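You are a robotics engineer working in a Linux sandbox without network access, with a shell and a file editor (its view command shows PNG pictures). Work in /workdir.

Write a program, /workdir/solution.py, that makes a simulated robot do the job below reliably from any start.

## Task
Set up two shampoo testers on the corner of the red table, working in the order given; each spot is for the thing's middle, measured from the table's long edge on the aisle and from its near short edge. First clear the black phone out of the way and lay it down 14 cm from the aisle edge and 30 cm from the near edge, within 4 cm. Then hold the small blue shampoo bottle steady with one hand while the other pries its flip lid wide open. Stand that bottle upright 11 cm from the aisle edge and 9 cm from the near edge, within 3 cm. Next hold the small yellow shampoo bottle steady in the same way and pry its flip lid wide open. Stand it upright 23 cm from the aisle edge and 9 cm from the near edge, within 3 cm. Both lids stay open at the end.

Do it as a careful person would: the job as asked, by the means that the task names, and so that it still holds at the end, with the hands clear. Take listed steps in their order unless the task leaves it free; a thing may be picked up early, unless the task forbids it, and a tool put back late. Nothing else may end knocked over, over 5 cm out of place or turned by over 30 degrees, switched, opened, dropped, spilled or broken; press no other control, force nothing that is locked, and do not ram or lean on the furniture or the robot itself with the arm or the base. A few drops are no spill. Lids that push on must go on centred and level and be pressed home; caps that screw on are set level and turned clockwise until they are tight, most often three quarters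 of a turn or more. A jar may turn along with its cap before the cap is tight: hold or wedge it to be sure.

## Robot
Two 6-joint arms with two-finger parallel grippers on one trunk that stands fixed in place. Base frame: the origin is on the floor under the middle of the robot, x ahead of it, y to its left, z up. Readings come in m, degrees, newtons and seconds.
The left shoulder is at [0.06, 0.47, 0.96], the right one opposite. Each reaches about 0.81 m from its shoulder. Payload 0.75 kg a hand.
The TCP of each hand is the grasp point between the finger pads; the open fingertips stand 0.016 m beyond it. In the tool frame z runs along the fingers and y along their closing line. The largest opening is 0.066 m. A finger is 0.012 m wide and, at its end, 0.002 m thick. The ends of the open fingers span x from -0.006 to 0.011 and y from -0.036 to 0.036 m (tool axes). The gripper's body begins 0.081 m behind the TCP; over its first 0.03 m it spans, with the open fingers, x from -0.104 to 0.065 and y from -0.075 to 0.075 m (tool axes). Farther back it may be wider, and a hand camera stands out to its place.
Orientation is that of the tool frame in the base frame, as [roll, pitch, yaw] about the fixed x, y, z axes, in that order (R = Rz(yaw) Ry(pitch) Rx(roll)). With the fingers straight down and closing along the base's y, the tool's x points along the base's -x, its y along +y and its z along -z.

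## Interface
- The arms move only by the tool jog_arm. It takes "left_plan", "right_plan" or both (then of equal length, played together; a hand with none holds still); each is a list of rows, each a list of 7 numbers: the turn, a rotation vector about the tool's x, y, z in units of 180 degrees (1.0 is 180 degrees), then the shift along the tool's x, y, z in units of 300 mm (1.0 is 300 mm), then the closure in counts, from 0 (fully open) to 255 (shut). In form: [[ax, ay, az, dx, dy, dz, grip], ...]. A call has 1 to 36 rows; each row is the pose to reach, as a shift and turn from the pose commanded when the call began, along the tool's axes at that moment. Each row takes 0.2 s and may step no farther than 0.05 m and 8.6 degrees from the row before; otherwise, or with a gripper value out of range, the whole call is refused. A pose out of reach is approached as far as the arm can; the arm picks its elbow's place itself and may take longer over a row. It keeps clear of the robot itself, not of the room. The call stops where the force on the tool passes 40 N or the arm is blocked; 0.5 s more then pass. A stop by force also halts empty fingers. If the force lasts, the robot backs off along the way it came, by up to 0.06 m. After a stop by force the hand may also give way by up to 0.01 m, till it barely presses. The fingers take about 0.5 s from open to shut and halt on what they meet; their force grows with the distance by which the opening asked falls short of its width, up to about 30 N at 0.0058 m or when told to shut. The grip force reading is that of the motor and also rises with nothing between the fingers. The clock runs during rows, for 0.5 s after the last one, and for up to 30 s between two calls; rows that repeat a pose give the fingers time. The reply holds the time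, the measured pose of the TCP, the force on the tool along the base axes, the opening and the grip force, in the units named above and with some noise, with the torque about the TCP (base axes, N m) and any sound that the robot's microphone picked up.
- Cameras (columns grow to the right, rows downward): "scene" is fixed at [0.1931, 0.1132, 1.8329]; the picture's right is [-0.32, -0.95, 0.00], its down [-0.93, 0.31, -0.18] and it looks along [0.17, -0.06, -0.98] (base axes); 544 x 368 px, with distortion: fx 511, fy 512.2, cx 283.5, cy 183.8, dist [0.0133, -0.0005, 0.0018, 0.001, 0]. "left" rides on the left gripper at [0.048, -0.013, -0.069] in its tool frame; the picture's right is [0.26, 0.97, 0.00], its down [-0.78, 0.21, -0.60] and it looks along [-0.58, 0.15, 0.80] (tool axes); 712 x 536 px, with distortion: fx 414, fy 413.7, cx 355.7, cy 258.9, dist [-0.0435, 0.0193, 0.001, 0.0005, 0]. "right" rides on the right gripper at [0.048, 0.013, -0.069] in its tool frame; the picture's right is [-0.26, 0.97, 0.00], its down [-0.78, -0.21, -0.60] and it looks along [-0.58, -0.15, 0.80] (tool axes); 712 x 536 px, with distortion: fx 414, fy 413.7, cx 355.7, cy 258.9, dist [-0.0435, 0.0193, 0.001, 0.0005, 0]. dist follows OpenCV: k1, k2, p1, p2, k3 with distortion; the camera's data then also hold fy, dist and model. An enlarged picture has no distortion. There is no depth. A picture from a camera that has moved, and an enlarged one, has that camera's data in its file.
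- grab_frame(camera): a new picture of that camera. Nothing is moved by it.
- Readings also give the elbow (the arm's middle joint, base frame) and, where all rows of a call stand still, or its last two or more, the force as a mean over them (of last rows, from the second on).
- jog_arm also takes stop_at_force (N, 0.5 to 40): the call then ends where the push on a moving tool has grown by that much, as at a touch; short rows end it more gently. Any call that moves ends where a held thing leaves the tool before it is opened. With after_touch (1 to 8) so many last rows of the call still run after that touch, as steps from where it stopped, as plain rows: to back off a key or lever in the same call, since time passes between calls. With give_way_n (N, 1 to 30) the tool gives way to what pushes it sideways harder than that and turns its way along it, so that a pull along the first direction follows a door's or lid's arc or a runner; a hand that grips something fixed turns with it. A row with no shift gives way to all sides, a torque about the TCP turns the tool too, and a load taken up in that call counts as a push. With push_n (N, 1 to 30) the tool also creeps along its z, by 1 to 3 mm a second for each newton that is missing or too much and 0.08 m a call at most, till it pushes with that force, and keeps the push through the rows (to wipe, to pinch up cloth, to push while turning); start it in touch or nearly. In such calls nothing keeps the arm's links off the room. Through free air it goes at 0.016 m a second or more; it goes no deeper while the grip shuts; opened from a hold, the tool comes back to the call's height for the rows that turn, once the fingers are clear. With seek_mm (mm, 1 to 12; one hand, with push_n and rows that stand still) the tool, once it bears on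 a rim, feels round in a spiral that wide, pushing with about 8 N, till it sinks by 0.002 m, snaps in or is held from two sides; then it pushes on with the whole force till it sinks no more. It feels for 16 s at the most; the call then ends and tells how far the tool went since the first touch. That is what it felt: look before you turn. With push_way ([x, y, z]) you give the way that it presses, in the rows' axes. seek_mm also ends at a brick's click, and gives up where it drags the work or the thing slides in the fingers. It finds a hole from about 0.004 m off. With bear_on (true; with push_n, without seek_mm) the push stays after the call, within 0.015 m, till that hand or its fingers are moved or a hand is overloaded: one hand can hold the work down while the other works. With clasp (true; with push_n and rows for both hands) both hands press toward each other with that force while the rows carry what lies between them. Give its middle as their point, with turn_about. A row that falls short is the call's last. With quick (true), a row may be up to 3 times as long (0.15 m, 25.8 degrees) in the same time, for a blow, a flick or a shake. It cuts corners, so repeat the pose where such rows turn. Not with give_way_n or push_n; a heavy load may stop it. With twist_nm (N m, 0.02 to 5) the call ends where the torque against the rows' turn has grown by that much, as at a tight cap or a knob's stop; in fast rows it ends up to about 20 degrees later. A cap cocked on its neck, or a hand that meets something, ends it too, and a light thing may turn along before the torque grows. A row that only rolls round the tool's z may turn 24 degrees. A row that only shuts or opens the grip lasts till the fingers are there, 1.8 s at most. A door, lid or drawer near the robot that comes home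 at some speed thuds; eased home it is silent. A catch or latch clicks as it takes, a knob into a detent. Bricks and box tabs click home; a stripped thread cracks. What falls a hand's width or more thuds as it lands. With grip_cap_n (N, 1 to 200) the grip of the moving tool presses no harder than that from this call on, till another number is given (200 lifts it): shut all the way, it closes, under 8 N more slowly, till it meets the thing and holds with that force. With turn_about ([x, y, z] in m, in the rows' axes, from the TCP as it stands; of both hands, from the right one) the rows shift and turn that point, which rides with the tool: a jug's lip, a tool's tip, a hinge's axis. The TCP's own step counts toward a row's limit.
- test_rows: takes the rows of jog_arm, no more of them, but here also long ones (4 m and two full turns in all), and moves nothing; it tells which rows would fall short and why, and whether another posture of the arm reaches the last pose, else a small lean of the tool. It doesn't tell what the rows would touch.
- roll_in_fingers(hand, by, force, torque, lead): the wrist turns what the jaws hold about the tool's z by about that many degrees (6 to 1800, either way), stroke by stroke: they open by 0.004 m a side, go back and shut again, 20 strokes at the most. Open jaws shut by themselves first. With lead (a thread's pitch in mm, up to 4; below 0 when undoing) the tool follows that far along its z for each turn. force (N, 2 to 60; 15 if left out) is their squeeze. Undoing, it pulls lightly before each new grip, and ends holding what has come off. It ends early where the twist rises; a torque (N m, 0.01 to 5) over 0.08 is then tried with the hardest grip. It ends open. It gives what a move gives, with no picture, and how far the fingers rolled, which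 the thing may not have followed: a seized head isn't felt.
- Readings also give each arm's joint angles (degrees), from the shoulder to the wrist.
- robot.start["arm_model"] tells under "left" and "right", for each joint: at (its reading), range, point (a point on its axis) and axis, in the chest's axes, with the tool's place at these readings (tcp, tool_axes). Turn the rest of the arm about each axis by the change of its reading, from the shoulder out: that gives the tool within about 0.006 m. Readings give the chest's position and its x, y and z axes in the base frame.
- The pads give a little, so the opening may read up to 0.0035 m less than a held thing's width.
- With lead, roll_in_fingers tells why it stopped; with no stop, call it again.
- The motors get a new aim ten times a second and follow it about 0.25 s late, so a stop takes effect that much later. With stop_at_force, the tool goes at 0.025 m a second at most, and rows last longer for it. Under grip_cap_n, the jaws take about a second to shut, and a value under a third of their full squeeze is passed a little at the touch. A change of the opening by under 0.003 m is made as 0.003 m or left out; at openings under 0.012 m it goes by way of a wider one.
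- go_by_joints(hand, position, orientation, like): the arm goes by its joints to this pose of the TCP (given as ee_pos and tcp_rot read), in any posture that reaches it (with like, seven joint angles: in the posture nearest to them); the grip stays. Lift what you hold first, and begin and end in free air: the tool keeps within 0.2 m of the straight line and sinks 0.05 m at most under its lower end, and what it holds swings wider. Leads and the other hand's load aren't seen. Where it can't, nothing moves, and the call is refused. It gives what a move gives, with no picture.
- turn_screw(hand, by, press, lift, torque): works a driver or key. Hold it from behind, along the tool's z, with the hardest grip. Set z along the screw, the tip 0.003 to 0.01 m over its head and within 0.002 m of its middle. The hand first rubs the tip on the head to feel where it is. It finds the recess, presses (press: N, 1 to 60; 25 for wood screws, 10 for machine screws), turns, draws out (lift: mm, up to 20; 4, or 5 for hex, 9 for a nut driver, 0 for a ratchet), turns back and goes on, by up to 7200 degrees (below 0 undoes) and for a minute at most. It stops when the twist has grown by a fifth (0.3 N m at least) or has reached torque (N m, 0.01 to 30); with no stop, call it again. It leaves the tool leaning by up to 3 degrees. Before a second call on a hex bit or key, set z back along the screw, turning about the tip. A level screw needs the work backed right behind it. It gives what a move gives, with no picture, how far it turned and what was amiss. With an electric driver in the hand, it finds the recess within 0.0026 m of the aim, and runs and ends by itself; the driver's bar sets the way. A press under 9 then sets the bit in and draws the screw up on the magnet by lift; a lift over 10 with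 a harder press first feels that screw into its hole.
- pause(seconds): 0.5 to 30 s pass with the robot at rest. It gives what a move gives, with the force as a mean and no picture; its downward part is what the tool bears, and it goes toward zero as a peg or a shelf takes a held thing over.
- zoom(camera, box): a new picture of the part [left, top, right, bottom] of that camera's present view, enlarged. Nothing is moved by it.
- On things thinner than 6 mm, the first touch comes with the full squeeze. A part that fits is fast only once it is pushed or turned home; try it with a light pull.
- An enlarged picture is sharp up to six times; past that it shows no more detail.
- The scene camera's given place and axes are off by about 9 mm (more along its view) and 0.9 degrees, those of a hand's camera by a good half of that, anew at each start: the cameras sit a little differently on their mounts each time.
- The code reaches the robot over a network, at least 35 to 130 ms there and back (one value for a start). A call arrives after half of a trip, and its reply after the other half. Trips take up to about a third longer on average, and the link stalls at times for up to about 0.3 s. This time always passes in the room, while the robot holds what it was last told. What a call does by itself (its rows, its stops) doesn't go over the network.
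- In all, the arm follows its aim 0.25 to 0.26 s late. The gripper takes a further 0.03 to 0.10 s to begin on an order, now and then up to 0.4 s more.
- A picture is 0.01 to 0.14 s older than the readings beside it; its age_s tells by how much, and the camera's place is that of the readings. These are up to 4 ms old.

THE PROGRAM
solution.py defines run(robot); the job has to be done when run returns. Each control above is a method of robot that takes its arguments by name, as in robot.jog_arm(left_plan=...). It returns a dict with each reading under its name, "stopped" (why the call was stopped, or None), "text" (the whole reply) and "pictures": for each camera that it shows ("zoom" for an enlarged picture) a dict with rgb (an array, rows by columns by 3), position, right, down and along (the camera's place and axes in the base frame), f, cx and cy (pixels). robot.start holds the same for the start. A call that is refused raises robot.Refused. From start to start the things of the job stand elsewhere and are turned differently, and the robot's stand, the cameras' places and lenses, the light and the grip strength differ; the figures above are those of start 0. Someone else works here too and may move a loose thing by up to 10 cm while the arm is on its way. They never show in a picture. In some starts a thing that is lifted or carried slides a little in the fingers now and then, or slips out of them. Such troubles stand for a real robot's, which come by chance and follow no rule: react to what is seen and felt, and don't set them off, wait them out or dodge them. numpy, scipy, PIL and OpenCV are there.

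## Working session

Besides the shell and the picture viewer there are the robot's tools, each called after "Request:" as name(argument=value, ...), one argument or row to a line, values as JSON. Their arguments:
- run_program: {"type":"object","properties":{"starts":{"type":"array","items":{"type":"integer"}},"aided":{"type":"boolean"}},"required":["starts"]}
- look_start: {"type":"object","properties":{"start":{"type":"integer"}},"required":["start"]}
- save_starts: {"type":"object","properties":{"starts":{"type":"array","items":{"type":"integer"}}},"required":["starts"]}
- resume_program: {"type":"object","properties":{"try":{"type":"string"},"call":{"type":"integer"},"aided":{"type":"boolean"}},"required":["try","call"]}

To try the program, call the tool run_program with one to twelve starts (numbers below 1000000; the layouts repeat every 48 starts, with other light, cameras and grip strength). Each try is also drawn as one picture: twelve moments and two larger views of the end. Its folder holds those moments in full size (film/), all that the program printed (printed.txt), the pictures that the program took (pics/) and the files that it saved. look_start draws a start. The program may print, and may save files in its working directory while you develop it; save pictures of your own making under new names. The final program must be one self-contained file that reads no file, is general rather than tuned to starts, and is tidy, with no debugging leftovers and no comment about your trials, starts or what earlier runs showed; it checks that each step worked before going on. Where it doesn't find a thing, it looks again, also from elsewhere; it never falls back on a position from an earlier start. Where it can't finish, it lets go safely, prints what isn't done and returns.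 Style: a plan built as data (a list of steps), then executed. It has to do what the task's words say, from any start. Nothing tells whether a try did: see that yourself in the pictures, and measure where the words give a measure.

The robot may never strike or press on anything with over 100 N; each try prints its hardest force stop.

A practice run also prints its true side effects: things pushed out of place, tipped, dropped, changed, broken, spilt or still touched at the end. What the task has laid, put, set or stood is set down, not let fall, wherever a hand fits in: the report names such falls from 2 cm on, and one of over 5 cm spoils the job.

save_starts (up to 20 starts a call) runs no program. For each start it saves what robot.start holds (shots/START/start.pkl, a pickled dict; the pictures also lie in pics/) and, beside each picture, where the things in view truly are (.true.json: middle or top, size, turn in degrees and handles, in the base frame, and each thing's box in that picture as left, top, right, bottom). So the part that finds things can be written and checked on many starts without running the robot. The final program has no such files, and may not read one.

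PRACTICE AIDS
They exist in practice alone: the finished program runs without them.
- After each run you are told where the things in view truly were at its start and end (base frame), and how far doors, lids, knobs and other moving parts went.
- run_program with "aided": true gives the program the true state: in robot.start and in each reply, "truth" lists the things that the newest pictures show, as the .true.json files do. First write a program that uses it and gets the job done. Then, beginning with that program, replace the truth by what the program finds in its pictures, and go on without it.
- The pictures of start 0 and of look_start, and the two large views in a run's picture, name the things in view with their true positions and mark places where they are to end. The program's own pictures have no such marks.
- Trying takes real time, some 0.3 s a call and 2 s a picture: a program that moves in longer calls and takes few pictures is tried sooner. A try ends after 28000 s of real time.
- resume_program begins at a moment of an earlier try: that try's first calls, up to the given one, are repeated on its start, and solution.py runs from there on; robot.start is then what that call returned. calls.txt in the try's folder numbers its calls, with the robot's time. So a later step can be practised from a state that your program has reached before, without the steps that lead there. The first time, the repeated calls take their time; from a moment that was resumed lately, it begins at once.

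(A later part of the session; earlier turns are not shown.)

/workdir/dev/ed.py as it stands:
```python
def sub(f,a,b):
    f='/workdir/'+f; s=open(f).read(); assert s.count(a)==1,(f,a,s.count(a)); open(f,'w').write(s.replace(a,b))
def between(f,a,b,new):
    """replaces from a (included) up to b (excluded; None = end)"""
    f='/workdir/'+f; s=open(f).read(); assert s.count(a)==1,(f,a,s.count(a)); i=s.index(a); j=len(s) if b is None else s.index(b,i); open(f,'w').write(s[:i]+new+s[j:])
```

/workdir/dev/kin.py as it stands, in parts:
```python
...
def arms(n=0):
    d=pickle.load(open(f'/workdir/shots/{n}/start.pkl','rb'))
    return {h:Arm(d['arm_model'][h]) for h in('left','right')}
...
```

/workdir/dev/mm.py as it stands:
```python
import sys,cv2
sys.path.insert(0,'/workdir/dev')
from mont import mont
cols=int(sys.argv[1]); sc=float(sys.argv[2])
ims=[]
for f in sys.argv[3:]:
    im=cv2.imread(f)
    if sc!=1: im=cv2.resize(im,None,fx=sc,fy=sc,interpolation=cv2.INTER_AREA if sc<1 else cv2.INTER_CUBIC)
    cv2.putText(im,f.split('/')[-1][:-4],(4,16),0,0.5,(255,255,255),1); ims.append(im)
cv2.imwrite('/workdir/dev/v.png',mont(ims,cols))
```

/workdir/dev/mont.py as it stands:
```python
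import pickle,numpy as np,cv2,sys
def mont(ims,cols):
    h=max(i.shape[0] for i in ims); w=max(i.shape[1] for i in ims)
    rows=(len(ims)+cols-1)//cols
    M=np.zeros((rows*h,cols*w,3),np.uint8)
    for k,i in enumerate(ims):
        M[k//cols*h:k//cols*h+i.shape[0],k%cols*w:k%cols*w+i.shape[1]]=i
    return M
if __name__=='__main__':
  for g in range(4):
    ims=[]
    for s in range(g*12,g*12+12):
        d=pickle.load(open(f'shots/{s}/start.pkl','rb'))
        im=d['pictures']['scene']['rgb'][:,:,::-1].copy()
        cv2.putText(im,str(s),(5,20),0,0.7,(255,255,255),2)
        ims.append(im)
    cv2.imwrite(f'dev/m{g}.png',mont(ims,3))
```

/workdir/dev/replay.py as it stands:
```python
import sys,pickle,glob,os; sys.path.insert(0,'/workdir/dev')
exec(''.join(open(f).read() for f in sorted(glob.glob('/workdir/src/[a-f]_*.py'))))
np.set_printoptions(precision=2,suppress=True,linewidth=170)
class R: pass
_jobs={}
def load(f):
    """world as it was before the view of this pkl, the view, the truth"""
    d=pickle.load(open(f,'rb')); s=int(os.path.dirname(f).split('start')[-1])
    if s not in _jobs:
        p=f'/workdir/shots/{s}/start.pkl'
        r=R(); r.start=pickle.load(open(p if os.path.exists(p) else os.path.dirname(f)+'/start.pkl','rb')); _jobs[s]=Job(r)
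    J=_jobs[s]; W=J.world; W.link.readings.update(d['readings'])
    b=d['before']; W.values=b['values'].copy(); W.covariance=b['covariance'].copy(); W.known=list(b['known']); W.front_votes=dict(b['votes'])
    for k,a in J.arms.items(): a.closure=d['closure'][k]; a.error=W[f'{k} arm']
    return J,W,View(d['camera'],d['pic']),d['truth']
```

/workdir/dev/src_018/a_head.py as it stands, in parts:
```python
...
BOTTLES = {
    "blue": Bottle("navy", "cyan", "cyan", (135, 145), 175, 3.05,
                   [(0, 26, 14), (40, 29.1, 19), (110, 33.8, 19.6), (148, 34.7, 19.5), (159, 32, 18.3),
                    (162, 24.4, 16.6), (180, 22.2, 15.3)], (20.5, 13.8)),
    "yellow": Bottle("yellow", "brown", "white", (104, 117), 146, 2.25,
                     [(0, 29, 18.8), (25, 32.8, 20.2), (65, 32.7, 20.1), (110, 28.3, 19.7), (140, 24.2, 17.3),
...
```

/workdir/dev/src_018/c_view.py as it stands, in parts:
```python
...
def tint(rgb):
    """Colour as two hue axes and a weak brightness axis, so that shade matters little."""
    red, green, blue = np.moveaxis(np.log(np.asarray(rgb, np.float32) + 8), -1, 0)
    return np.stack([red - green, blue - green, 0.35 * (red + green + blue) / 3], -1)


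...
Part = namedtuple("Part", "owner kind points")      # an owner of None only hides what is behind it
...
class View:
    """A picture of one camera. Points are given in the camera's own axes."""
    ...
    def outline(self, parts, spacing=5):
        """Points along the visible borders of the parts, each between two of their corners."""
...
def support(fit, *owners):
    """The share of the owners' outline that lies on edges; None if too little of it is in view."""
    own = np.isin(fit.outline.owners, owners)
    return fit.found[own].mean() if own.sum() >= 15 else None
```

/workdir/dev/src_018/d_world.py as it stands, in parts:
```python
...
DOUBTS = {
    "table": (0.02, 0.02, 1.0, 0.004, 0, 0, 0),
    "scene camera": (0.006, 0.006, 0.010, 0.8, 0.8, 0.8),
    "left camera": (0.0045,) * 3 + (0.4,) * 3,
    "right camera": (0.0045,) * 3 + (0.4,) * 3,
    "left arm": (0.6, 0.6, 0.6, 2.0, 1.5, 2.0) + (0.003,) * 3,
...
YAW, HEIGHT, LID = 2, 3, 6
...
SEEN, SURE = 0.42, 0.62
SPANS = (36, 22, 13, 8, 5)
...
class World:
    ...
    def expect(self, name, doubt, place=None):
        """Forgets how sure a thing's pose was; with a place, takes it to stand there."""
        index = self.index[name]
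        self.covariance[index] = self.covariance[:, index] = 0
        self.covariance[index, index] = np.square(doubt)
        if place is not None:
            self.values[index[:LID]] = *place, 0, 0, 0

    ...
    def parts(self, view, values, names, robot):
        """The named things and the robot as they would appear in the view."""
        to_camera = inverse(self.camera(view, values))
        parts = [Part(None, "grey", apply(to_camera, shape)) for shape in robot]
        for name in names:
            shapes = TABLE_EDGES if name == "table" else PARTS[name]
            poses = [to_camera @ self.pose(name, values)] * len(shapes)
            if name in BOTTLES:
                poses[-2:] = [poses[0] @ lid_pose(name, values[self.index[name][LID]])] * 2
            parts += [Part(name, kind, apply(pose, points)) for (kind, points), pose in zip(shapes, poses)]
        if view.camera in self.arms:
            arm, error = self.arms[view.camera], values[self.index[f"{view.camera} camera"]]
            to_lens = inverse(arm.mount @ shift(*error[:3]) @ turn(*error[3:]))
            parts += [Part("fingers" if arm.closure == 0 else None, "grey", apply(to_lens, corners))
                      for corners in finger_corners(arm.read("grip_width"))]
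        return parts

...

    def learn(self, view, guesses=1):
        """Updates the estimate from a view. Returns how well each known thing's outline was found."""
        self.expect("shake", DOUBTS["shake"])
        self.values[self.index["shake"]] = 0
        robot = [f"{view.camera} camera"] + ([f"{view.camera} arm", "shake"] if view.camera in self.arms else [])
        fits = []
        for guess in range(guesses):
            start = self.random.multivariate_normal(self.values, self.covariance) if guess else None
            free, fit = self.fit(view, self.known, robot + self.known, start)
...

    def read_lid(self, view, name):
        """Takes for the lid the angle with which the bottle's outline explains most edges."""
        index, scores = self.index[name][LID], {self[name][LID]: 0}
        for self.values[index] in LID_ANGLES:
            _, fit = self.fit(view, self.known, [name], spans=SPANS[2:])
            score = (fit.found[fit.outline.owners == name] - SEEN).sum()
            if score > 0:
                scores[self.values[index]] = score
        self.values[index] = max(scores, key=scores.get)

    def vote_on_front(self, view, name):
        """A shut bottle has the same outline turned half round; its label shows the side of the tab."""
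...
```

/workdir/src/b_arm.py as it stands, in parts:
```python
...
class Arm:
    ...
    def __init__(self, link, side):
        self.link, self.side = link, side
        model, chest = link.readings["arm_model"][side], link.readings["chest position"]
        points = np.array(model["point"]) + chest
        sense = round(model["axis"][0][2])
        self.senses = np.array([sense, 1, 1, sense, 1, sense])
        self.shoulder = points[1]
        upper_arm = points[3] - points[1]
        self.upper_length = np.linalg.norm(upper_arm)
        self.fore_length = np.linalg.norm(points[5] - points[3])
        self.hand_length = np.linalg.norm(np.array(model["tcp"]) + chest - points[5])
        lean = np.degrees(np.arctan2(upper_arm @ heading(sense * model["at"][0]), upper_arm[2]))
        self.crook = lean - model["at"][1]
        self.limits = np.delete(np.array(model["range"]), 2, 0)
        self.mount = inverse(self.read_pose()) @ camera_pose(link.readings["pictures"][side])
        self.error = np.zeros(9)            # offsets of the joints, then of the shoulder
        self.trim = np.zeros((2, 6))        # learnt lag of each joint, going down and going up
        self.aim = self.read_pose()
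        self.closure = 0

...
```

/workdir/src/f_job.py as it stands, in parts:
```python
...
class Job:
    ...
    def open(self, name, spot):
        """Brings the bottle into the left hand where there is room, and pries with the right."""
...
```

View /workdir/runs/019_start45/film.png

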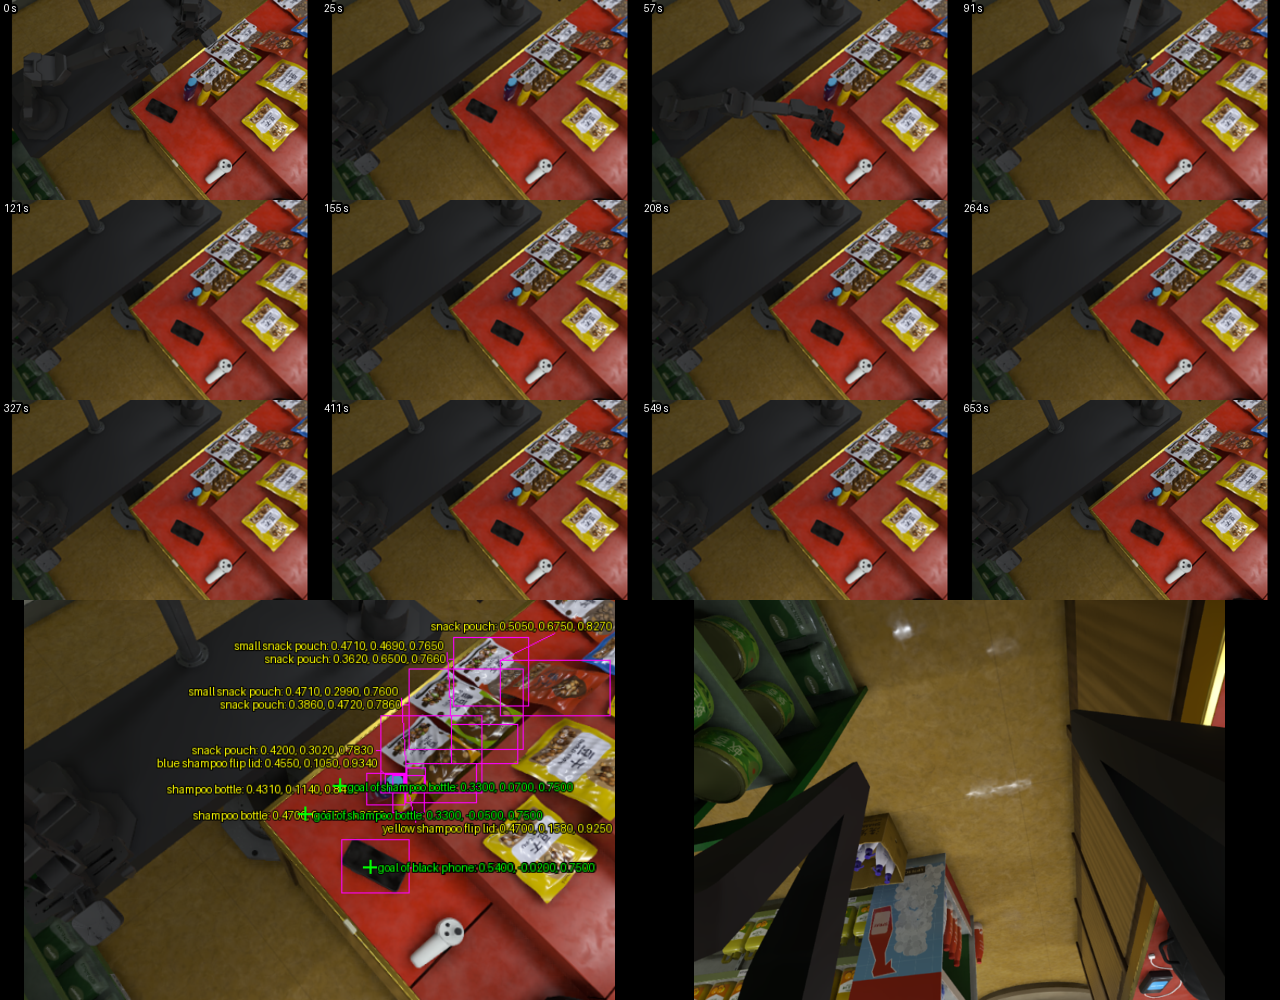

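```bash
cd /workdir; cut -c1-220 runs/019_start45/log.txt | awk -F'[][]' '$2>=40 && $2<=72'; ls runs/019_start45/v0[45]*.jpg
```

```text
[40]     jog right 20 [0.5382, -0.0051, 0.7785] [-0.2, 4.1, 4.2] 0.0238
[40] survey  t 56.8
[41]     jog right 6 [0.5391, -0.0057, 0.8223] [13.4, 14.5, 0.4] 0.024
[42]     jog right 10 [0.5052, -0.0403, 1.0088] [14.6, 16.0, 6.3] 0.024
[44]     jog right 4 [0.3045, -0.4362, 1.0613] [10.7, 1.3, 4.4] 0.066
[45]   look scene t0.83 p0.86 b0.74 y0.68  p(299,150,110)e[0,-1,0] b(168,284,-90)e[1,1,-0] y(231,320,-88)e[1,2,1] tab 0.50 0.50
[46]   look scene t0.85 p0.84 b- y-  p(300,150,110)e[1,-1,0] b(168,284,-90)e[1,1,-0] y(231,320,-88)e[1,2,1] tab 0.50 0.50
[47]   look scene t0.80 p- b0.67 y0.59  p(300,150,110)e[1,-1,0] b(168,284,-90)e[1,1,-0] y(231,319,-88)e[1,1,1] tab 0.50 0.50
[48]   look scene t- p- b0.66 y0.59  p(300,150,110)e[1,-1,0] b(168,284,-90)e[1,1,-1] y(231,319,-89)e[1,1,1] tab 0.50 0.50
[48] open blue t 65.1
[48] carry blue left az-0 p15 o66 (17,28,-90)>(10,22,-75) c1.5 t 65.1
[48] reach_for blue left az-0 p15 o66 (17,28,-90)>(10,22,-75) c1.5 t 65.1
[50]   look scene t0.84 p0.86 b0.74 y0.67  p(299,150,110)e[0,-1,0] b(168,284,-90)e[1,1,-0] y(231,320,-89)e[1,2,1] tab 0.50 0.50
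[51]     jog left 6 [0.3281, 0.1331, 0.9298] [-0.4, 8.0, -0.1] 0.066
[52]   look scene t0.85 p0.86 b0.73 y0.66  p(299,150,110)e[0,-1,0] b(167,284,-90)e[0,1,-0] y(231,320,-89)e[1,2,1] tab 0.50 0.50
[53]   look scene t0.71 p- b0.66 y0.58  p(299,150,110)e[0,-1,0] b(168,284,-90)e[1,1,-1] y(231,319,-89)e[1,1,1] tab 0.50 0.50
[54]   look left t- p- b0.30 y0.24  p(299,150,110)e[0,-1,0] b(168,284,-90)e[1,1,-1] y(231,319,-89)e[1,1,1] tab 0.50 0.50
[55]     jog left 9 [0.4014, 0.1337, 0.9099] [1.5, -5.7, -2.7] 0.066
[56]     jog left 5 [0.4137, 0.1353, 0.9056] [-3.4, 7.6, -1.5] 0.066
[57]   look scene t0.84 p0.86 b0.22 y0.54  p(299,150,110)e[0,-1,0] b(168,284,-90)e[-19,2,-1,t12] y(231,319,-89)e[1,1,1] tab 0.50 0.50
[58]     jog left 4 [0.4137, 0.1343, 0.9058] [-1.0, -1.3, -1.6] 0.0
[58] check_hold (0.0, 25.7) t 90.7
[58] TROUBLE in check_hold the blue bottle is not between the fingers
[58] TROUBLE in carry the blue bottle is not between the fingers
[58] TROUBLE in open the blue bottle is not between the fingers
[58] survey  t 90.7
[59]     jog left 4 [0.4138, 0.1343, 0.9059] [-1.5, 1.9, -1.7] 0.0099
[60]     jog left 4 [0.4138, 0.1342, 0.9061] [-0.3, 1.6, -1.8] 0.066
[61]     jog left 9 [0.3266, 0.1327, 0.9291] [0.8, -0.7, -3.1] 0.066
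[62]     jog left 6 [0.3249, 0.1286, 1.0143] [-1.0, 0.3, -1.5] 0.066
[64]   look scene t0.83 p0.86 b0.13 y0.59  p(299,150,110)e[0,-1,0] b(168,284,-90)e[-23,10,-1,t16] y(231,319,-89)e[1,1,1] tab 0.50 0.50
[65]   look scene t0.85 p0.84 b- y-  p(300,150,110)e[1,-1,0] b(168,284,-90)e[-23,10,-1,t16] y(231,319,-89)e[1,1,1] tab 0.50 0.50
[65] find blue t 101.3
[67]   look scene t- p- y0.59 b0.23  p(300,150,110)e[1,-1,0] b(214,265,-113)e[23,-9,-23,t16] y(231,319,-89)e[1,1,1] tab 0.02 0.50
[69]   look left t0.83 p0.63 y0.53  p(300,150,110)e[1,-1,0] y(231,319,-89)e[1,1,1] tab 0.02 0.50
[71]   look scene t- p- y0.59 b0.24  p(300,150,110)e[1,-1,0] b(207,267,-114)e[16,-7,-25,t16] y(231,319,-89)e[1,1,1] tab 0.02 0.50
[72]   look scene t0.70 p- y0.48 b0.11  p(300,150,110)e[1,-1,0] b(147,283,-30)e[-44,9,59,t16] y(231,319,-89)e[1,1,1] tab 0.02 0.50
runs/019_start45/v045_scene.jpg
runs/019_start45/v046_scene.jpg
runs/019_start45/v047_scene.jpg
runs/019_start45/v048_scene.jpg
runs/019_start45/v050_scene.jpg
runs/019_start45/v052_scene.jpg
runs/019_start45/v053_scene.jpg
runs/019_start45/v054_left.jpg
runs/019_start45/v057_scene.jpg
```

```bash
cd /workdir; python3 dev/mm.py 2 0.9 runs/019_start45/v053_scene.jpg runs/019_start45/v054_left.jpg runs/019_start45/v057_scene.jpg runs/019_start45/v052_scene.jpg
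```

```text
(no output)
```

View /workdir/dev/v.png

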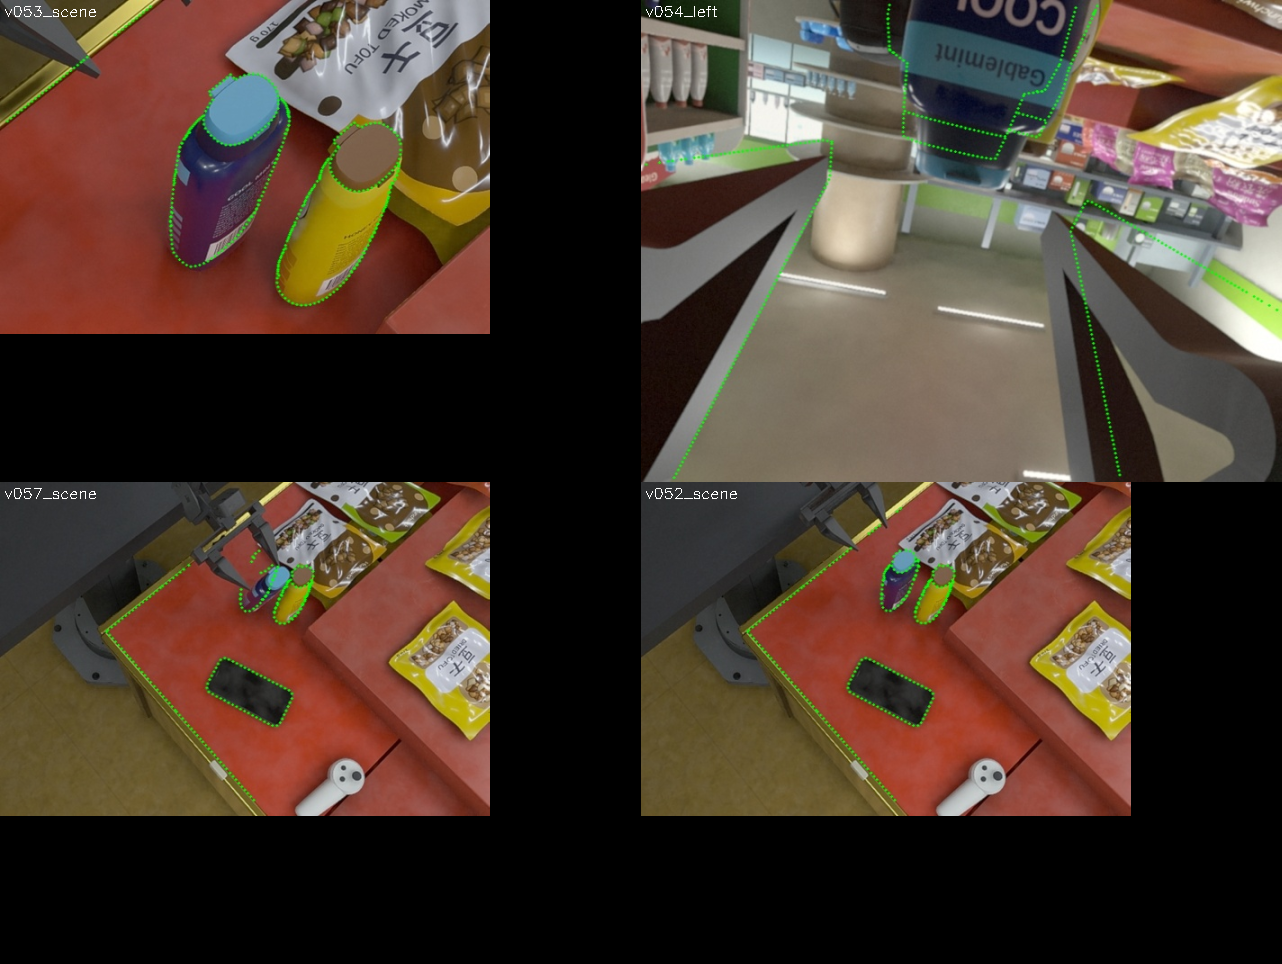

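```bash
cd /workdir; cut -c1-200 runs/019_start45/log.txt | awk -F'[][]' '$2<=34' | grep look; python3 dev/mm.py 3 0.7 $(ls runs/019_start45/v0[12]*_left.jpg runs/019_start45/v0[12]*_right.jpg | head -6)
```

```text
[4]   look scene t0.86  tab 0.00 0.00
[5]   look scene t0.87  tab 0.00 0.00
[7]   look scene t0.81 p0.86  p(132,130,109)e[1,-1,-0] tab 0.00 0.00
[9]   look scene t0.77 p0.87 b0.68  p(132,130,109)e[1,-1,-0] b(169,284,-91)e[2,1,-1] tab 0.07 0.00
[11]   look scene t- p- b0.68 y0.55  p(132,130,109)e[1,-1,-0] b(169,284,-91)e[2,1,-1] y(232,319,-89)e[2,1,2] tab 0.14 0.13
[13]   look left t0.83 p0.82 b0.58 y0.74  p(132,130,109)e[1,-1,-0] b(169,284,-91)e[2,1,-1] y(232,319,-89)e[2,1,2] tab 0.29 0.23
[15]   look left t0.77 p0.84 b0.71 y0.66  p(132,130,110)e[1,-1,-0] b(168,284,-91)e[1,1,-1] y(231,319,-88)e[1,1,1] tab 0.50 0.42
[17]   look left t0.83 p0.82 b0.54 y0.31  p(132,130,110)e[1,-1,-0] b(168,284,-90)e[1,1,-1] y(231,319,-88)e[1,1,1] tab 0.50 0.42
[20]   look right t0.82 p0.83 b0.66 y0.63  p(132,130,110)e[1,-1,-0] b(168,284,-90)e[1,1,-1] y(231,319,-88)e[1,1,1] tab 0.50 0.42
[22]   look right t0.86 p0.84 b0.65 y0.69  p(132,130,110)e[1,-1,-0] b(168,284,-90)e[1,1,-1] y(231,319,-88)e[1,1,1] tab 0.50 0.44
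[24]   look right t0.84 p0.80 b0.60 y0.80  p(132,131,110)e[1,-0,-0] b(168,284,-91)e[1,1,-1] y(231,320,-88)e[1,2,2] tab 0.50 0.44
[26]   look scene t0.84 p0.85 b0.74 y0.65  p(132,131,110)e[1,-0,-0] b(168,284,-91)e[1,1,-1] y(231,320,-88)e[1,2,2] tab 0.50 0.50
[28]   look scene t0.85 p0.86 b0.74 y0.68  p(131,130,110)e[-0,-1,-0] b(167,284,-90)e[0,1,-1] y(230,320,-88)e[0,2,1] tab 0.50 0.50
[31]   look scene t0.84 p0.86 b0.74 y0.68  p(131,130,110)e[-0,-1,-0] b(167,284,-90)e[0,1,-1] y(230,320,-88)e[0,2,1] tab 0.50 0.50
[32]   look scene t0.82 p0.87 b0.44 y-  p(131,130,110)e[0,-1,-1] b(168,284,-90)e[1,1,-0] y(230,320,-88)e[0,2,1] tab 0.50 0.50
[33]   look right t0.87 p0.84 b- y-  p(131,130,110)e[0,-1,-1] b(168,284,-90)e[1,1,-0] y(231,320,-88)e[1,2,1] tab 0.50 0.50
```

View /workdir/dev/v.png

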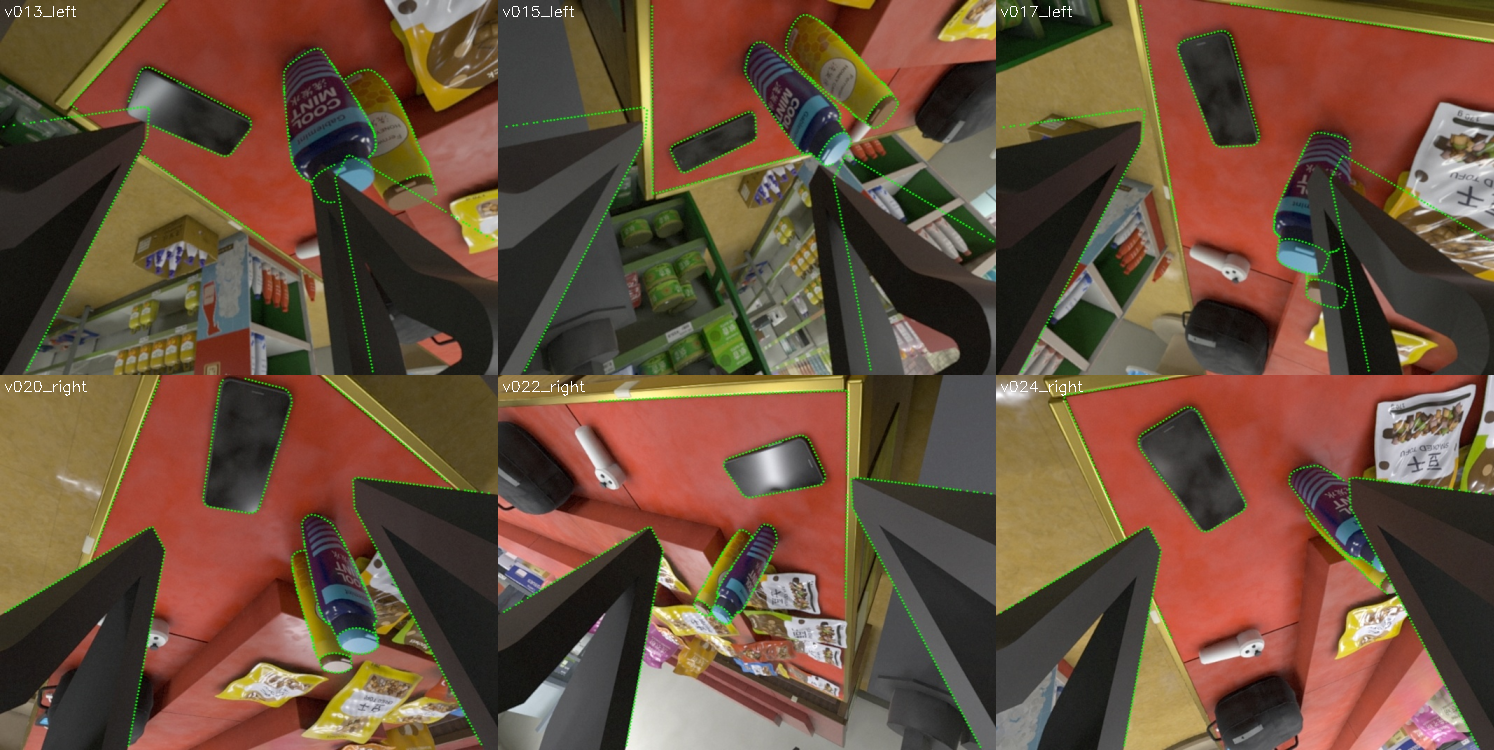

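```bash
cd /workdir; cat > dev/t_fing.py <<'EOF'
from replay import *
import re
def fing_support(W,v):
    free,fit=W.fit(v,W.known,['shake'],spans=(5,))
    return support(fit,'fingers')
for d in sorted(glob.glob('/workdir/runs/01[5689]_start*'))[int(sys.argv[1])::2]:
    out=os.path.basename(d)
    for side in('left','right'):
        fs=sorted(glob.glob(d+f'/v*_{side}.pkl'))[1:]
        s=[]
        for f in fs[:7]:
            J,W,v,T=load(f); W.expect('shake',DOUBTS['shake']); x=fing_support(W,v); s.append('--' if x is None else '%02d'%(100*x))
        out+=f" | {side[0]} {np.round(W[side+' camera'][:3]*1000)} "+' '.join(s)
    print(out,flush=True)
EOF
cd dev; (OMP_NUM_THREADS=1 python3 t_fing.py 0 & OMP_NUM_THREADS=1 python3 t_fing.py 1; wait) 2>&1 | sort
```

```text
015_start1 | l [ 3. -1. -4.] 42 60 41 -- -- 73 -- | r [-3. -1. -5.] 62 81 60 50 55
015_start14 | l [-3. -2.  1.] 66 75 77 66 79 61 -- | r [-0.  7. -5.] 70 81 44 -- 53 -- 49
015_start2 | l [3. 3. 7.] 62 76 58 -- 64 -- -- | r [-2. -2.  2.] 68 74 63 41 54
015_start23 | l [ 1.  1. 13.] 61 83 63 -- -- 86 -- | r [-0.  8. -6.] 69 83 44 -- 71 47 44
015_start32 | l [-2.  2. -5.] 50 67 51 -- 71 -- -- | r [-2.  1.  8.] 55 76 61 52 43
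015_start41 | l [0. 3. 8.] 53 77 54 -- -- 66 -- | r [ -2.   5. -15.] 57 75 61 45 -- 45 48
015_start46 | l [ 1.  2. -6.] 60 75 41 -- -- 60 -- | r [-2. -1.  5.] 70 75 65 40 43
015_start5 | l [ 3. -4. -1.] 55 70 37 -- -- 62 -- | r [ 2. -5. -6.] 58 81 55 49 49
016_start10 | l [ 1. -5.  6.] 55 77 54 56 | r [ 4. -2. -1.] 59 84 65 54 61
016_start11 | l [3. 3. 7.] 48 76 44 67 66 | r [ 0.  1. 10.] 52 80 64 51 44
016_start12 | l [ 3. -2. -6.] 57 77 55 46 | r [5. 1. 5.] 68 85 78 46 46 44
016_start13 | l [-3.  2.  2.] 60 79 60 78 71 | r [-4. -1.  6.] 57 84 71 39 48
016_start14 | l [-3. -2.  1.] 66 78 59 58 43 57 71 | r [-0.  7. -5.] 70 81 45 48
016_start16 | l [-1.  3.  3.] 52 68 45 66 68 | r [4. 2. 9.] 65 82 79 50 47
016_start17 | l [ 2. -2. -2.] 65 74 50 82 57 | r [-0.  3.  3.] 70 83 67 44 35
016_start19 | l [ 8. -3.  2.] 51 78 37 63 58 | r [ 3. -3.  2.] 60 84 63 48 47
016_start4 | l [-0. -2. -1.] 58 79 40 49 57 | r [-2. -1. -3.] 65 79 64 49 52
016_start6 | l [-4.  0.  9.] 65 74 | r [ 1. 10.  0.] 70 81 72 71 72 70 70
016_start7 | l [-2. -2. -8.] 67 80 39 76 66 | r [1. 3. 7.] 69 81 73 46 41
016_start8 | l [-1. -6.  3.] 43 55 48 53 48 | r [-0.  7.  2.] 62 84 70 44 40
018_start14 | l [-3. -2.  1.] 65 77 64 42 58 68 | r [ 0.  7. -5.] 71 80 61 44 47
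018_start20 | l [ 0. 10.  9.] 48 81 57 60 51 68 | r [-2.  3.  3.] 57 80 65 47 39
018_start21 | l [ 3. -7. -0.] 55 66 43 47 66 | r [ -3.  -2. -10.] 55 62 52 58 50
018_start22 | l [-0. -1. -5.] 59 77 50 74 72 | r [-7.  1.  1.] 64 85 76 51 43
018_start27 | l [-4. -2. -7.] 53 71 30 51 | r [-4.  2.  3.] 59 74 68 55 46
018_start28 | l [ 3.  4. -1.] 47 75 48 77 67 | r [  3.  -3. -10.] 62 83 61 54 55
018_start29 | l [-0. -3.  4.] 53 71 59 73 63 60 | r [-3. -4. -1.] 53 75 56 48 52
018_start30 | l [ 1. -2. -1.] 50 72 35 77 61 | r [ 0. -5. -2.] 63 81 62 48 49
018_start31 | l [-2. -1. -5.] 57 78 45 63 58 | r [ 3.  0. -5.] 61 75 67 47 47
018_start33 | l [ 1.  3. -6.] 63 73 55 80 63 | r [ 4.  3. -2.] 65 84 62 48 46
018_start34 | l [ 4. -2.  5.] 64 82 50 78 62 | r [1. 5. 0.] 64 77 70 50 41
018_start6 | l [-4.  1.  9.] 65 72 33 67 70 | r [ 1. 10.  0.] 70 82 62 52 43 44
019_start15 | l [  0.   1. -10.] 52 74 54 51 65 58 | r [-1. -0. -6.] 61 78 67 49 55
019_start23 | l [ 1.  1. 13.] 61 82 63 85 77 | r [-1.  8. -6.] 69 83 45 71 47 44
019_start35 | l [-2. -0.  5.] 55 84 63 71 49 | r [-3. -2. -0.] 63 79 70 49 59 53
019_start36 | l [ 3. -3.  1.] 54 73 63 63 53 69 | r [-3. -2.  4.] 58 80 71 49 47
019_start38 | l [1. 2. 8.] 63 73 53 67 66 | r [-0.  1. -4.] 71 80 56 43 41
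019_start39 | l [ 5.  3. -3.] 51 75 45 54 56 | r [-2. -4.  7.] 60 82 63 43 42
019_start40 | l [ 1. -1.  1.] 69 72 41 82 50 | r [ 1. -4.  0.] 74 83 58 47 43
019_start42 | l [-2.  2.  8.] 49 75 66 84 67 | r [ 3. -3.  3.] 61 82 64 52 43 38
019_start43 | l [ 1. -1. 11.] 52 74 39 55 | r [-1.  2.  3.] 62 72 61 46 41
019_start44 | l [-2. -6. -1.] 42 52 25 42 51 | r [4. 2. 9.] 54 72 65 41 42
019_start45 | l [-0. -2. -1.] 19 29 22 40 20 31 36 | r [-2. -2.  1.] 62 81 69 82 61 78 82
019_start47 | l [1. 2. 2.] 57 79 39 76 47 | r [0. 3. 6.] 57 58 39 23 25
```

```bash
cd /workdir; python3 dev/mm.py 3 0.7 $(ls runs/019_start47/v*_right.jpg | sed -n '2p;5p') $(ls runs/019_start44/v*_left.jpg | sed -n '3p') $(ls runs/016_start8/v*_left.jpg | sed -n '3p') $(ls runs/018_start21/v*_right.jpg | sed -n '3p') $(ls runs/018_start21/v*_left.jpg | sed -n '3p')
```

```text
(no output)
```

View /workdir/dev/v.png

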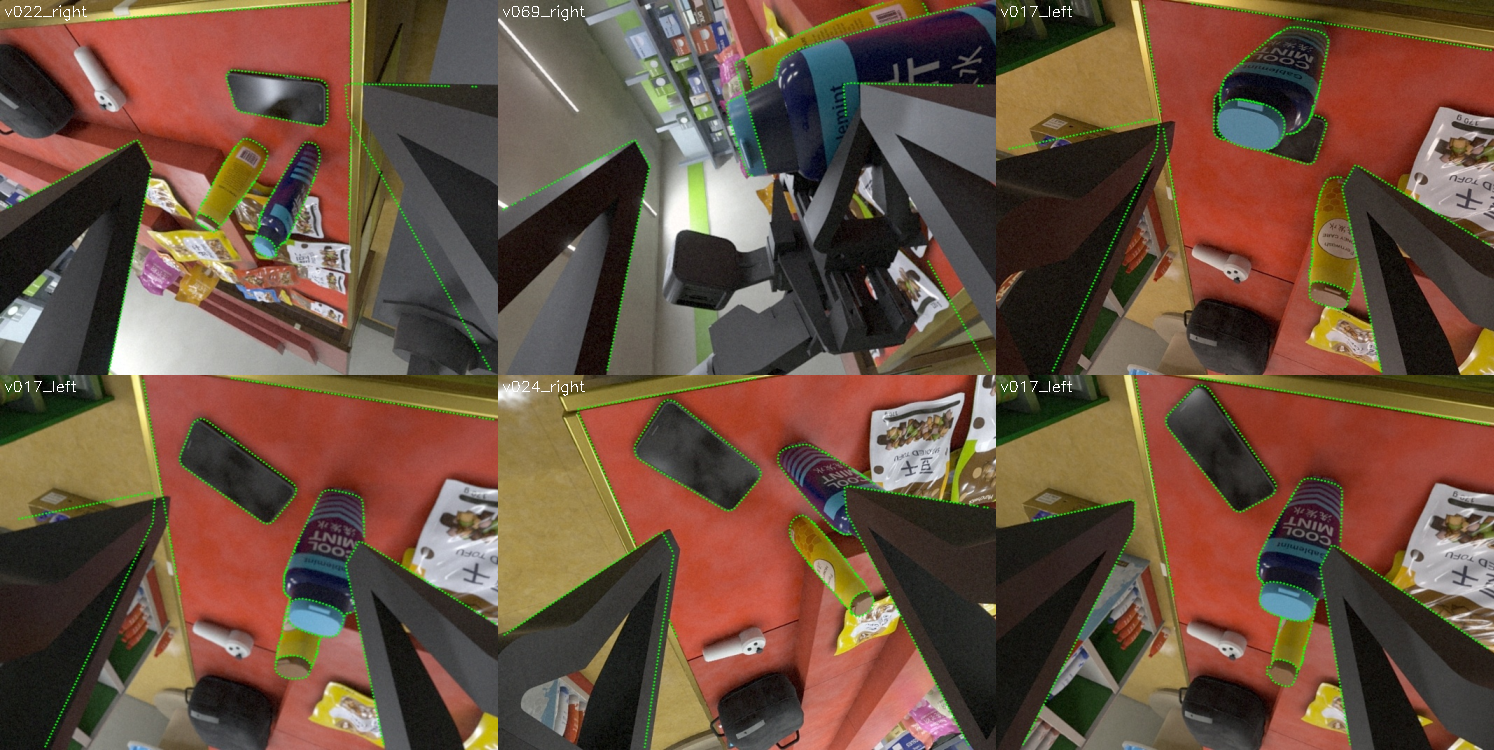

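```bash
cd /workdir; cat > dev/t_comp.py <<'EOF'
from replay import *
ims=[]
for d,side in [('019_start45','left'),('019_start47','right'),('019_start44','left'),('018_start21','right')]:
    d='/workdir/runs/'+d
    st=pickle.load(open(d+'/start.pkl','rb'))
    pics=[st['pictures'][side]]+[pickle.load(open(f,'rb'))['pic'] for f in sorted(glob.glob(d+f'/v*_{side}.pkl'))[:3]]
    A=np.array([cv2.GaussianBlur(p['rgb'].astype(np.float32),(0,0),.8) for p in pics])
    mx=A.max(0)
    t=tint(A); ch=np.linalg.norm(t[...,:2],axis=-1).max(0)
    ims.append(np.concatenate([A[0],mx,np.repeat(np.clip(ch*255,0,255)[...,None],3,2)],1))
cv2.imwrite('/workdir/dev/v.png',cv2.resize(np.concatenate(ims)[:,:,::-1].astype(np.uint8),None,fx=.6,fy=.6,interpolation=cv2.INTER_AREA))
EOF
cd dev; OMP_NUM_THREADS=1 python3 t_comp.py
```

```text
(no output)
```

View /workdir/dev/v.png

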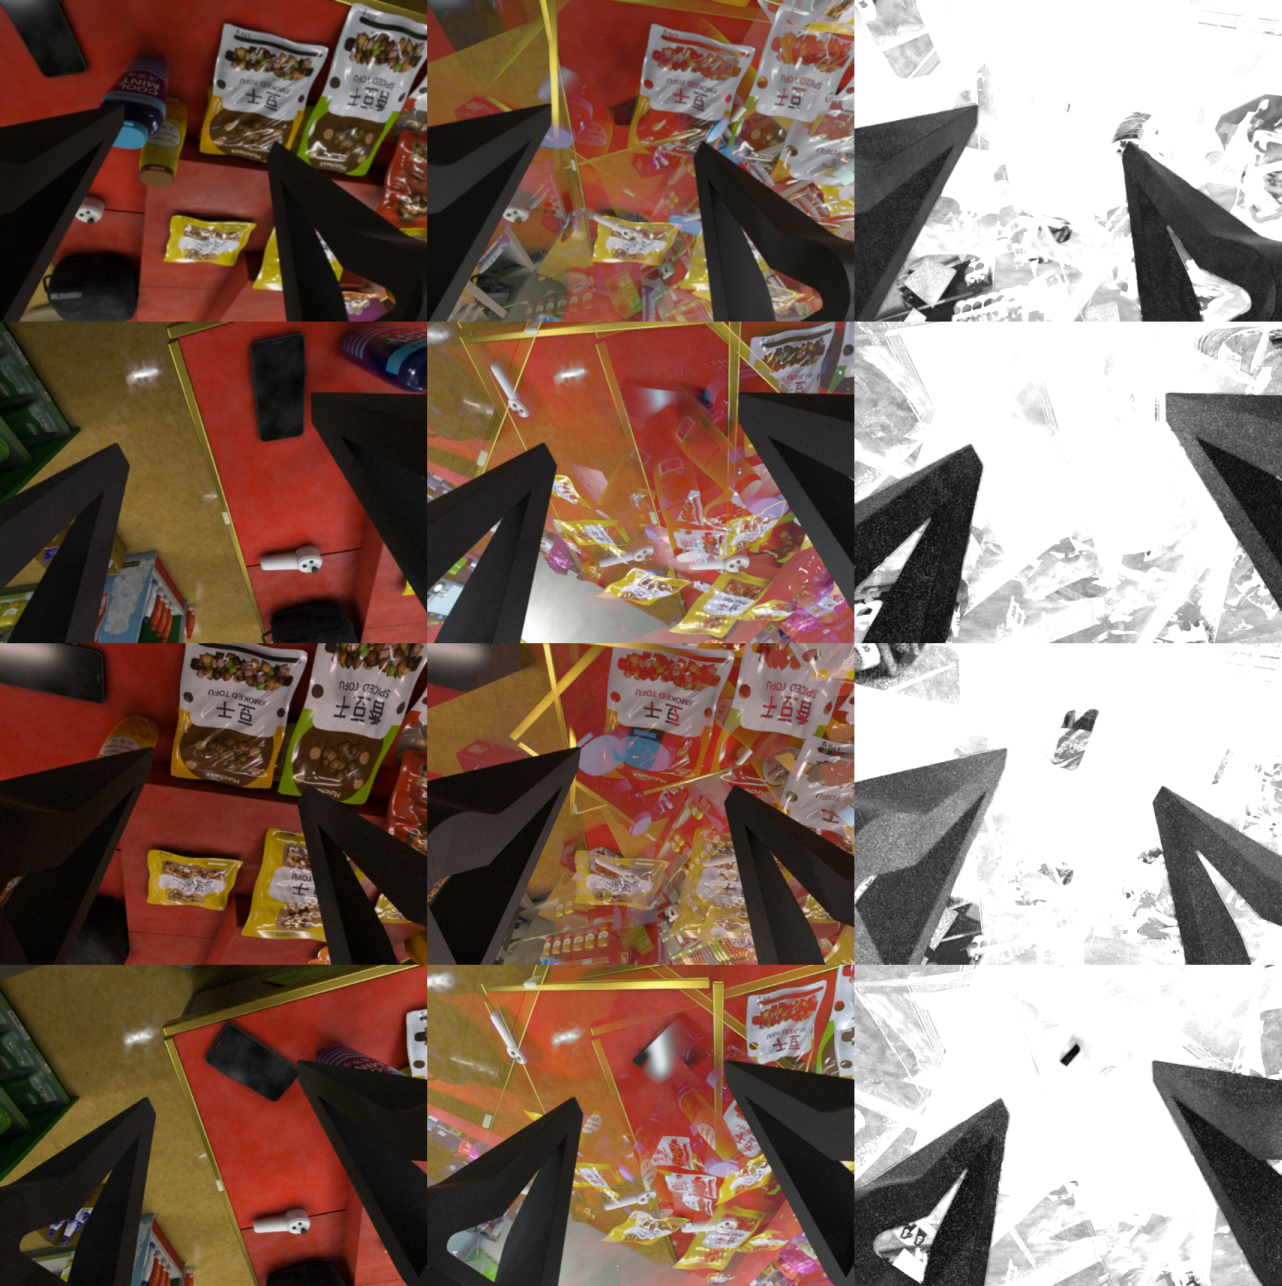

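```bash
cd /workdir; python3 - <<'EOF'
import sys; sys.path.insert(0,'dev')
from ed import *
sub('src/d_world.py','''        """The named things and the robot as they would appear in the view."""
''','''        """The named things and the robot as they would appear in the view; without names, the fingers count."""
''')
sub('src/d_world.py','''Part("fingers" if arm.closure == 0 else None, "grey",''','''Part(None if names else "fingers", "grey",''')
between('src/d_world.py','    def learn(self, view','    def read_lid(','''    def best_fit(self, view, names, blocks, guesses, enough):
        """Fits from the estimate, then from random guesses around it, until all outlines are found well enough."""
        owners, fits = names or ["fingers"], []
        for guess in range(guesses):
            start = self.random.multivariate_normal(self.values, self.covariance) if guess else None
            free, fit = self.fit(view, names, blocks, start)
            fits.append(fit)
            if min(support(fit, owner) or 1 for owner in owners) > enough:
                break
        return free, max(fits, key=lambda fit: sum(support(fit, owner) or 0 for owner in owners))

    def absorb(self, free, fit):
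        """Takes a fit of some values into the whole estimate."""
        before = self.covariance[np.ix_(free, free)]
        gain = self.covariance[:, free] @ np.linalg.inv(before)
        self.values += gain @ (fit.values - self.values[free])
        self.covariance += gain @ (np.linalg.inv(fit.information) - before) @ gain.T
        self.covariance = (self.covariance + self.covariance.T) / 2
        for arm in self.arms.values():
            arm.error = self[f"{arm.side} arm"]

    def learn(self, view, guesses=1):
        """Updates the estimate from a view. Returns how well each known thing's outline was found."""
        self.expect("shake", DOUBTS["shake"])
        self.values[self.index["shake"]] = 0
        robot = [f"{view.camera} camera"] + ([f"{view.camera} arm", "shake"] if view.camera in self.arms else [])
        free, fit = self.best_fit(view, self.known, robot + self.known, guesses, 0.55)
        found = {name: support(fit, name) for name in self.known}
        seen = [name for name in self.known if (found[name] or 0) >= SEEN]
        if not seen:
            return found
        if any(share is not None and share < SEEN for share in found.values()):
            start = self.values.copy()
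            start[free] = fit.values
            seen += [name for name in self.known if found[name] is None]
            free, fit = self.fit(view, seen, robot + seen, start, SPANS[2:])
        self.absorb(free, fit)
        for name in BOTTLES:
            if (found.get(name) or 0) >= SEEN and self[name][LID] == 0:
                self.vote_on_front(view, name)
        return found

    def learn_mount(self, views):
        """Finds how a hand's camera sits, from the fingers: they alone are dark in all of its views."""
        view = copy.copy(views[-1])
        view.rgb = np.max([other.rgb for other in views], 0)
        free, fit = self.best_fit(view, [], [f"{view.camera} camera"], 30, 1)
        share = support(fit, "fingers") or 0
        if share >= SURE:
            self.absorb(free, fit)
        return share

''')
EOF
cat > dev/t_fing2.py <<'EOF'
from replay import *
import time
def carry_on(f,state):
    J,W,v,T=load(f)
    if state: W.values,W.covariance=state[0].copy(),state[1].copy()
    for k,a in J.arms.items(): a.error=W[f'{k} arm']
    return J,W,v
for d in sorted(glob.glob('/workdir/runs/'+sys.argv[2]+'_start*'))[int(sys.argv[1])::2]:
    if not os.path.exists(d+'/start.pkl') and not os.path.exists('/workdir/shots/%s'%d.split('start')[-1]): continue
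    out=os.path.basename(d); state=None
    for side in('left','right'):
        fs=sorted(glob.glob(d+f'/v*_{side}.pkl'))
        views=[]
        for f in fs[:3]:
            J,W,v=carry_on(f,state); found=W.learn(v,guesses=10); state=W.values,W.covariance; views.append(v)
        views.insert(0,View(side,pickle.load(open('/workdir/shots/%s/start.pkl'%d.split('start')[-1],'rb'))['pictures'][side]))
        before=W[side+' camera'][:3]; sd=np.sqrt(np.diag(W.covariance)[W.index[side+' camera'][:3]])
        view=copy.copy(views[-1]); view.rgb=np.max([o.rgb for o in views],0); t=time.time()
        S=np.array([support(W.fit(view,[],[side+' camera'],W.random.multivariate_normal(W.values,W.covariance) if g else None)[1],'fingers') for g in range(16)])
        share=W.learn_mount(views); state=W.values,W.covariance
        im=view.rgb[:,:,::-1].astype(np.uint8).copy()
        for u in view.outline(W.parts(view,W.values,[],[])).pixels: cv2.circle(im,tuple(np.round(u*8).astype(int)),7,(0,255,0),-1,cv2.LINE_AA,3)
        cv2.imwrite(f'/workdir/dev/fing/{os.path.basename(d)}_{side}.jpg',im)
        new=W[side+' camera'][:3]
        J,W2,v,T=load(fs[-1])
        other=S[S<share-.04]
        out+=f" | {side[0]} {share:.2f} hit{(S>share-.04).sum():2d} first{int(S[0]>share-.04)} next {other.max() if len(other) else 0:.2f} z{np.round((new-before)/sd,1)} vs old {np.round((new-W2[side+' camera'][:3])*1000,1)}"
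    print(out,flush=True)
EOF
mkdir -p dev/fing; cd dev; time (OMP_NUM_THREADS=1 python3 t_fing2.py 0 019 & OMP_NUM_THREADS=1 python3 t_fing2.py 1 019; wait) 2>&1 | sort
```

```text
019_start15 | l 0.83 hit16 first1 next 0.00 z[ 1.1  1.  -1.4] vs old [-0.7 -0.6  0.8] | r 0.87 hit16 first1 next 0.00 z[-0.2  0.2 -0.9] vs old [-0.2 -0.1  0.2]
019_start23 | l 0.87 hit16 first1 next 0.00 z[0.6 0.4 1.6] vs old [-0.7  0.1 -0.2] | r 0.86 hit16 first1 next 0.00 z[-0.2  1.1 -0. ] vs old [-0.3 -0.2  0.1]
019_start35 | l 0.85 hit16 first1 next 0.00 z[-0.2 -1.1  1.9] vs old [ 0.3 -0.3 -0. ] | r 0.87 hit16 first1 next 0.00 z[-0.2  0.5 -1. ] vs old [-0.3  0.   0.1]
019_start36 | l 0.86 hit16 first1 next 0.00 z[ 1.  -0.3  0.6] vs old [-0.3 -0.3  0.1] | r 0.87 hit16 first1 next 0.00 z[ 0.6 -1.3  1. ] vs old [ 0.   0.  -0.1]
019_start38 | l 0.86 hit16 first1 next 0.00 z[ 0.8 -0.4  1.7] vs old [-0.4 -0.3  0.1] | r 0.87 hit16 first1 next 0.00 z[ 0.1  1.3 -1.3] vs old [ 0.1 -0.2  0.3]
019_start39 | l 0.84 hit16 first1 next 0.00 z[ 1.6 -0.4 -0.1] vs old [-0.1 -0.2  0.1] | r 0.87 hit16 first1 next 0.00 z[0.2 0.1 0.8] vs old [-0.3 -0.1  0. ]
019_start40 | l 0.86 hit16 first1 next 0.00 z[-0.5  0.4 -0.1] vs old [ 0.3 -0.1  0.1] | r 0.87 hit16 first1 next 0.00 z[ 0.3 -1.1 -0.3] vs old [-0.1 -0.1  0. ]
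019_start42 | l 0.87 hit16 first1 next 0.00 z[-1.6 -0.   0.8] vs old [-0.1 -0.  -0.1] | r 0.87 hit16 first1 next 0.00 z[ 0.3 -0.7  0.6] vs old [ 0.1 -0.2  0.2]
019_start43 | l 0.86 hit16 first1 next 0.00 z[-0.2  0.3  2.3] vs old [-0.2 -0.2 -0. ] | r 0.83 hit16 first1 next 0.00 z[0.8 1.2 0.1] vs old [-0.4 -0.1  0.1]
019_start44 | l 0.82 hit16 first1 next 0.00 z[ 0.4 -1.2  0.5] vs old [-3.3 -0.1 -7.4] | r 0.85 hit16 first1 next 0.00 z[ 2.1 -0.8  0.5] vs old [ 0.1 -0.1  0.1]
019_start45 | l 0.85 hit16 first1 next 0.00 z[ 0.1  1.  -1.9] vs old [  5.6  -2.6 -12.4] | r 0.87 hit16 first1 next 0.00 z[-0.1 -1.1  0.3] vs old [ 0.1  0.2 -0.1]
019_start47 | l 0.87 hit16 first1 next 0.00 z[0.5 0.5 0.7] vs old [-0.2 -0.5  0.2] | r 0.87 hit16 first1 next 0.00 z[-0.8 -0.3  1.6] vs old [-2.8 -1.1  5.9]
real	0m48.934s
user	1m32.684s
sys	0m1.217s
```

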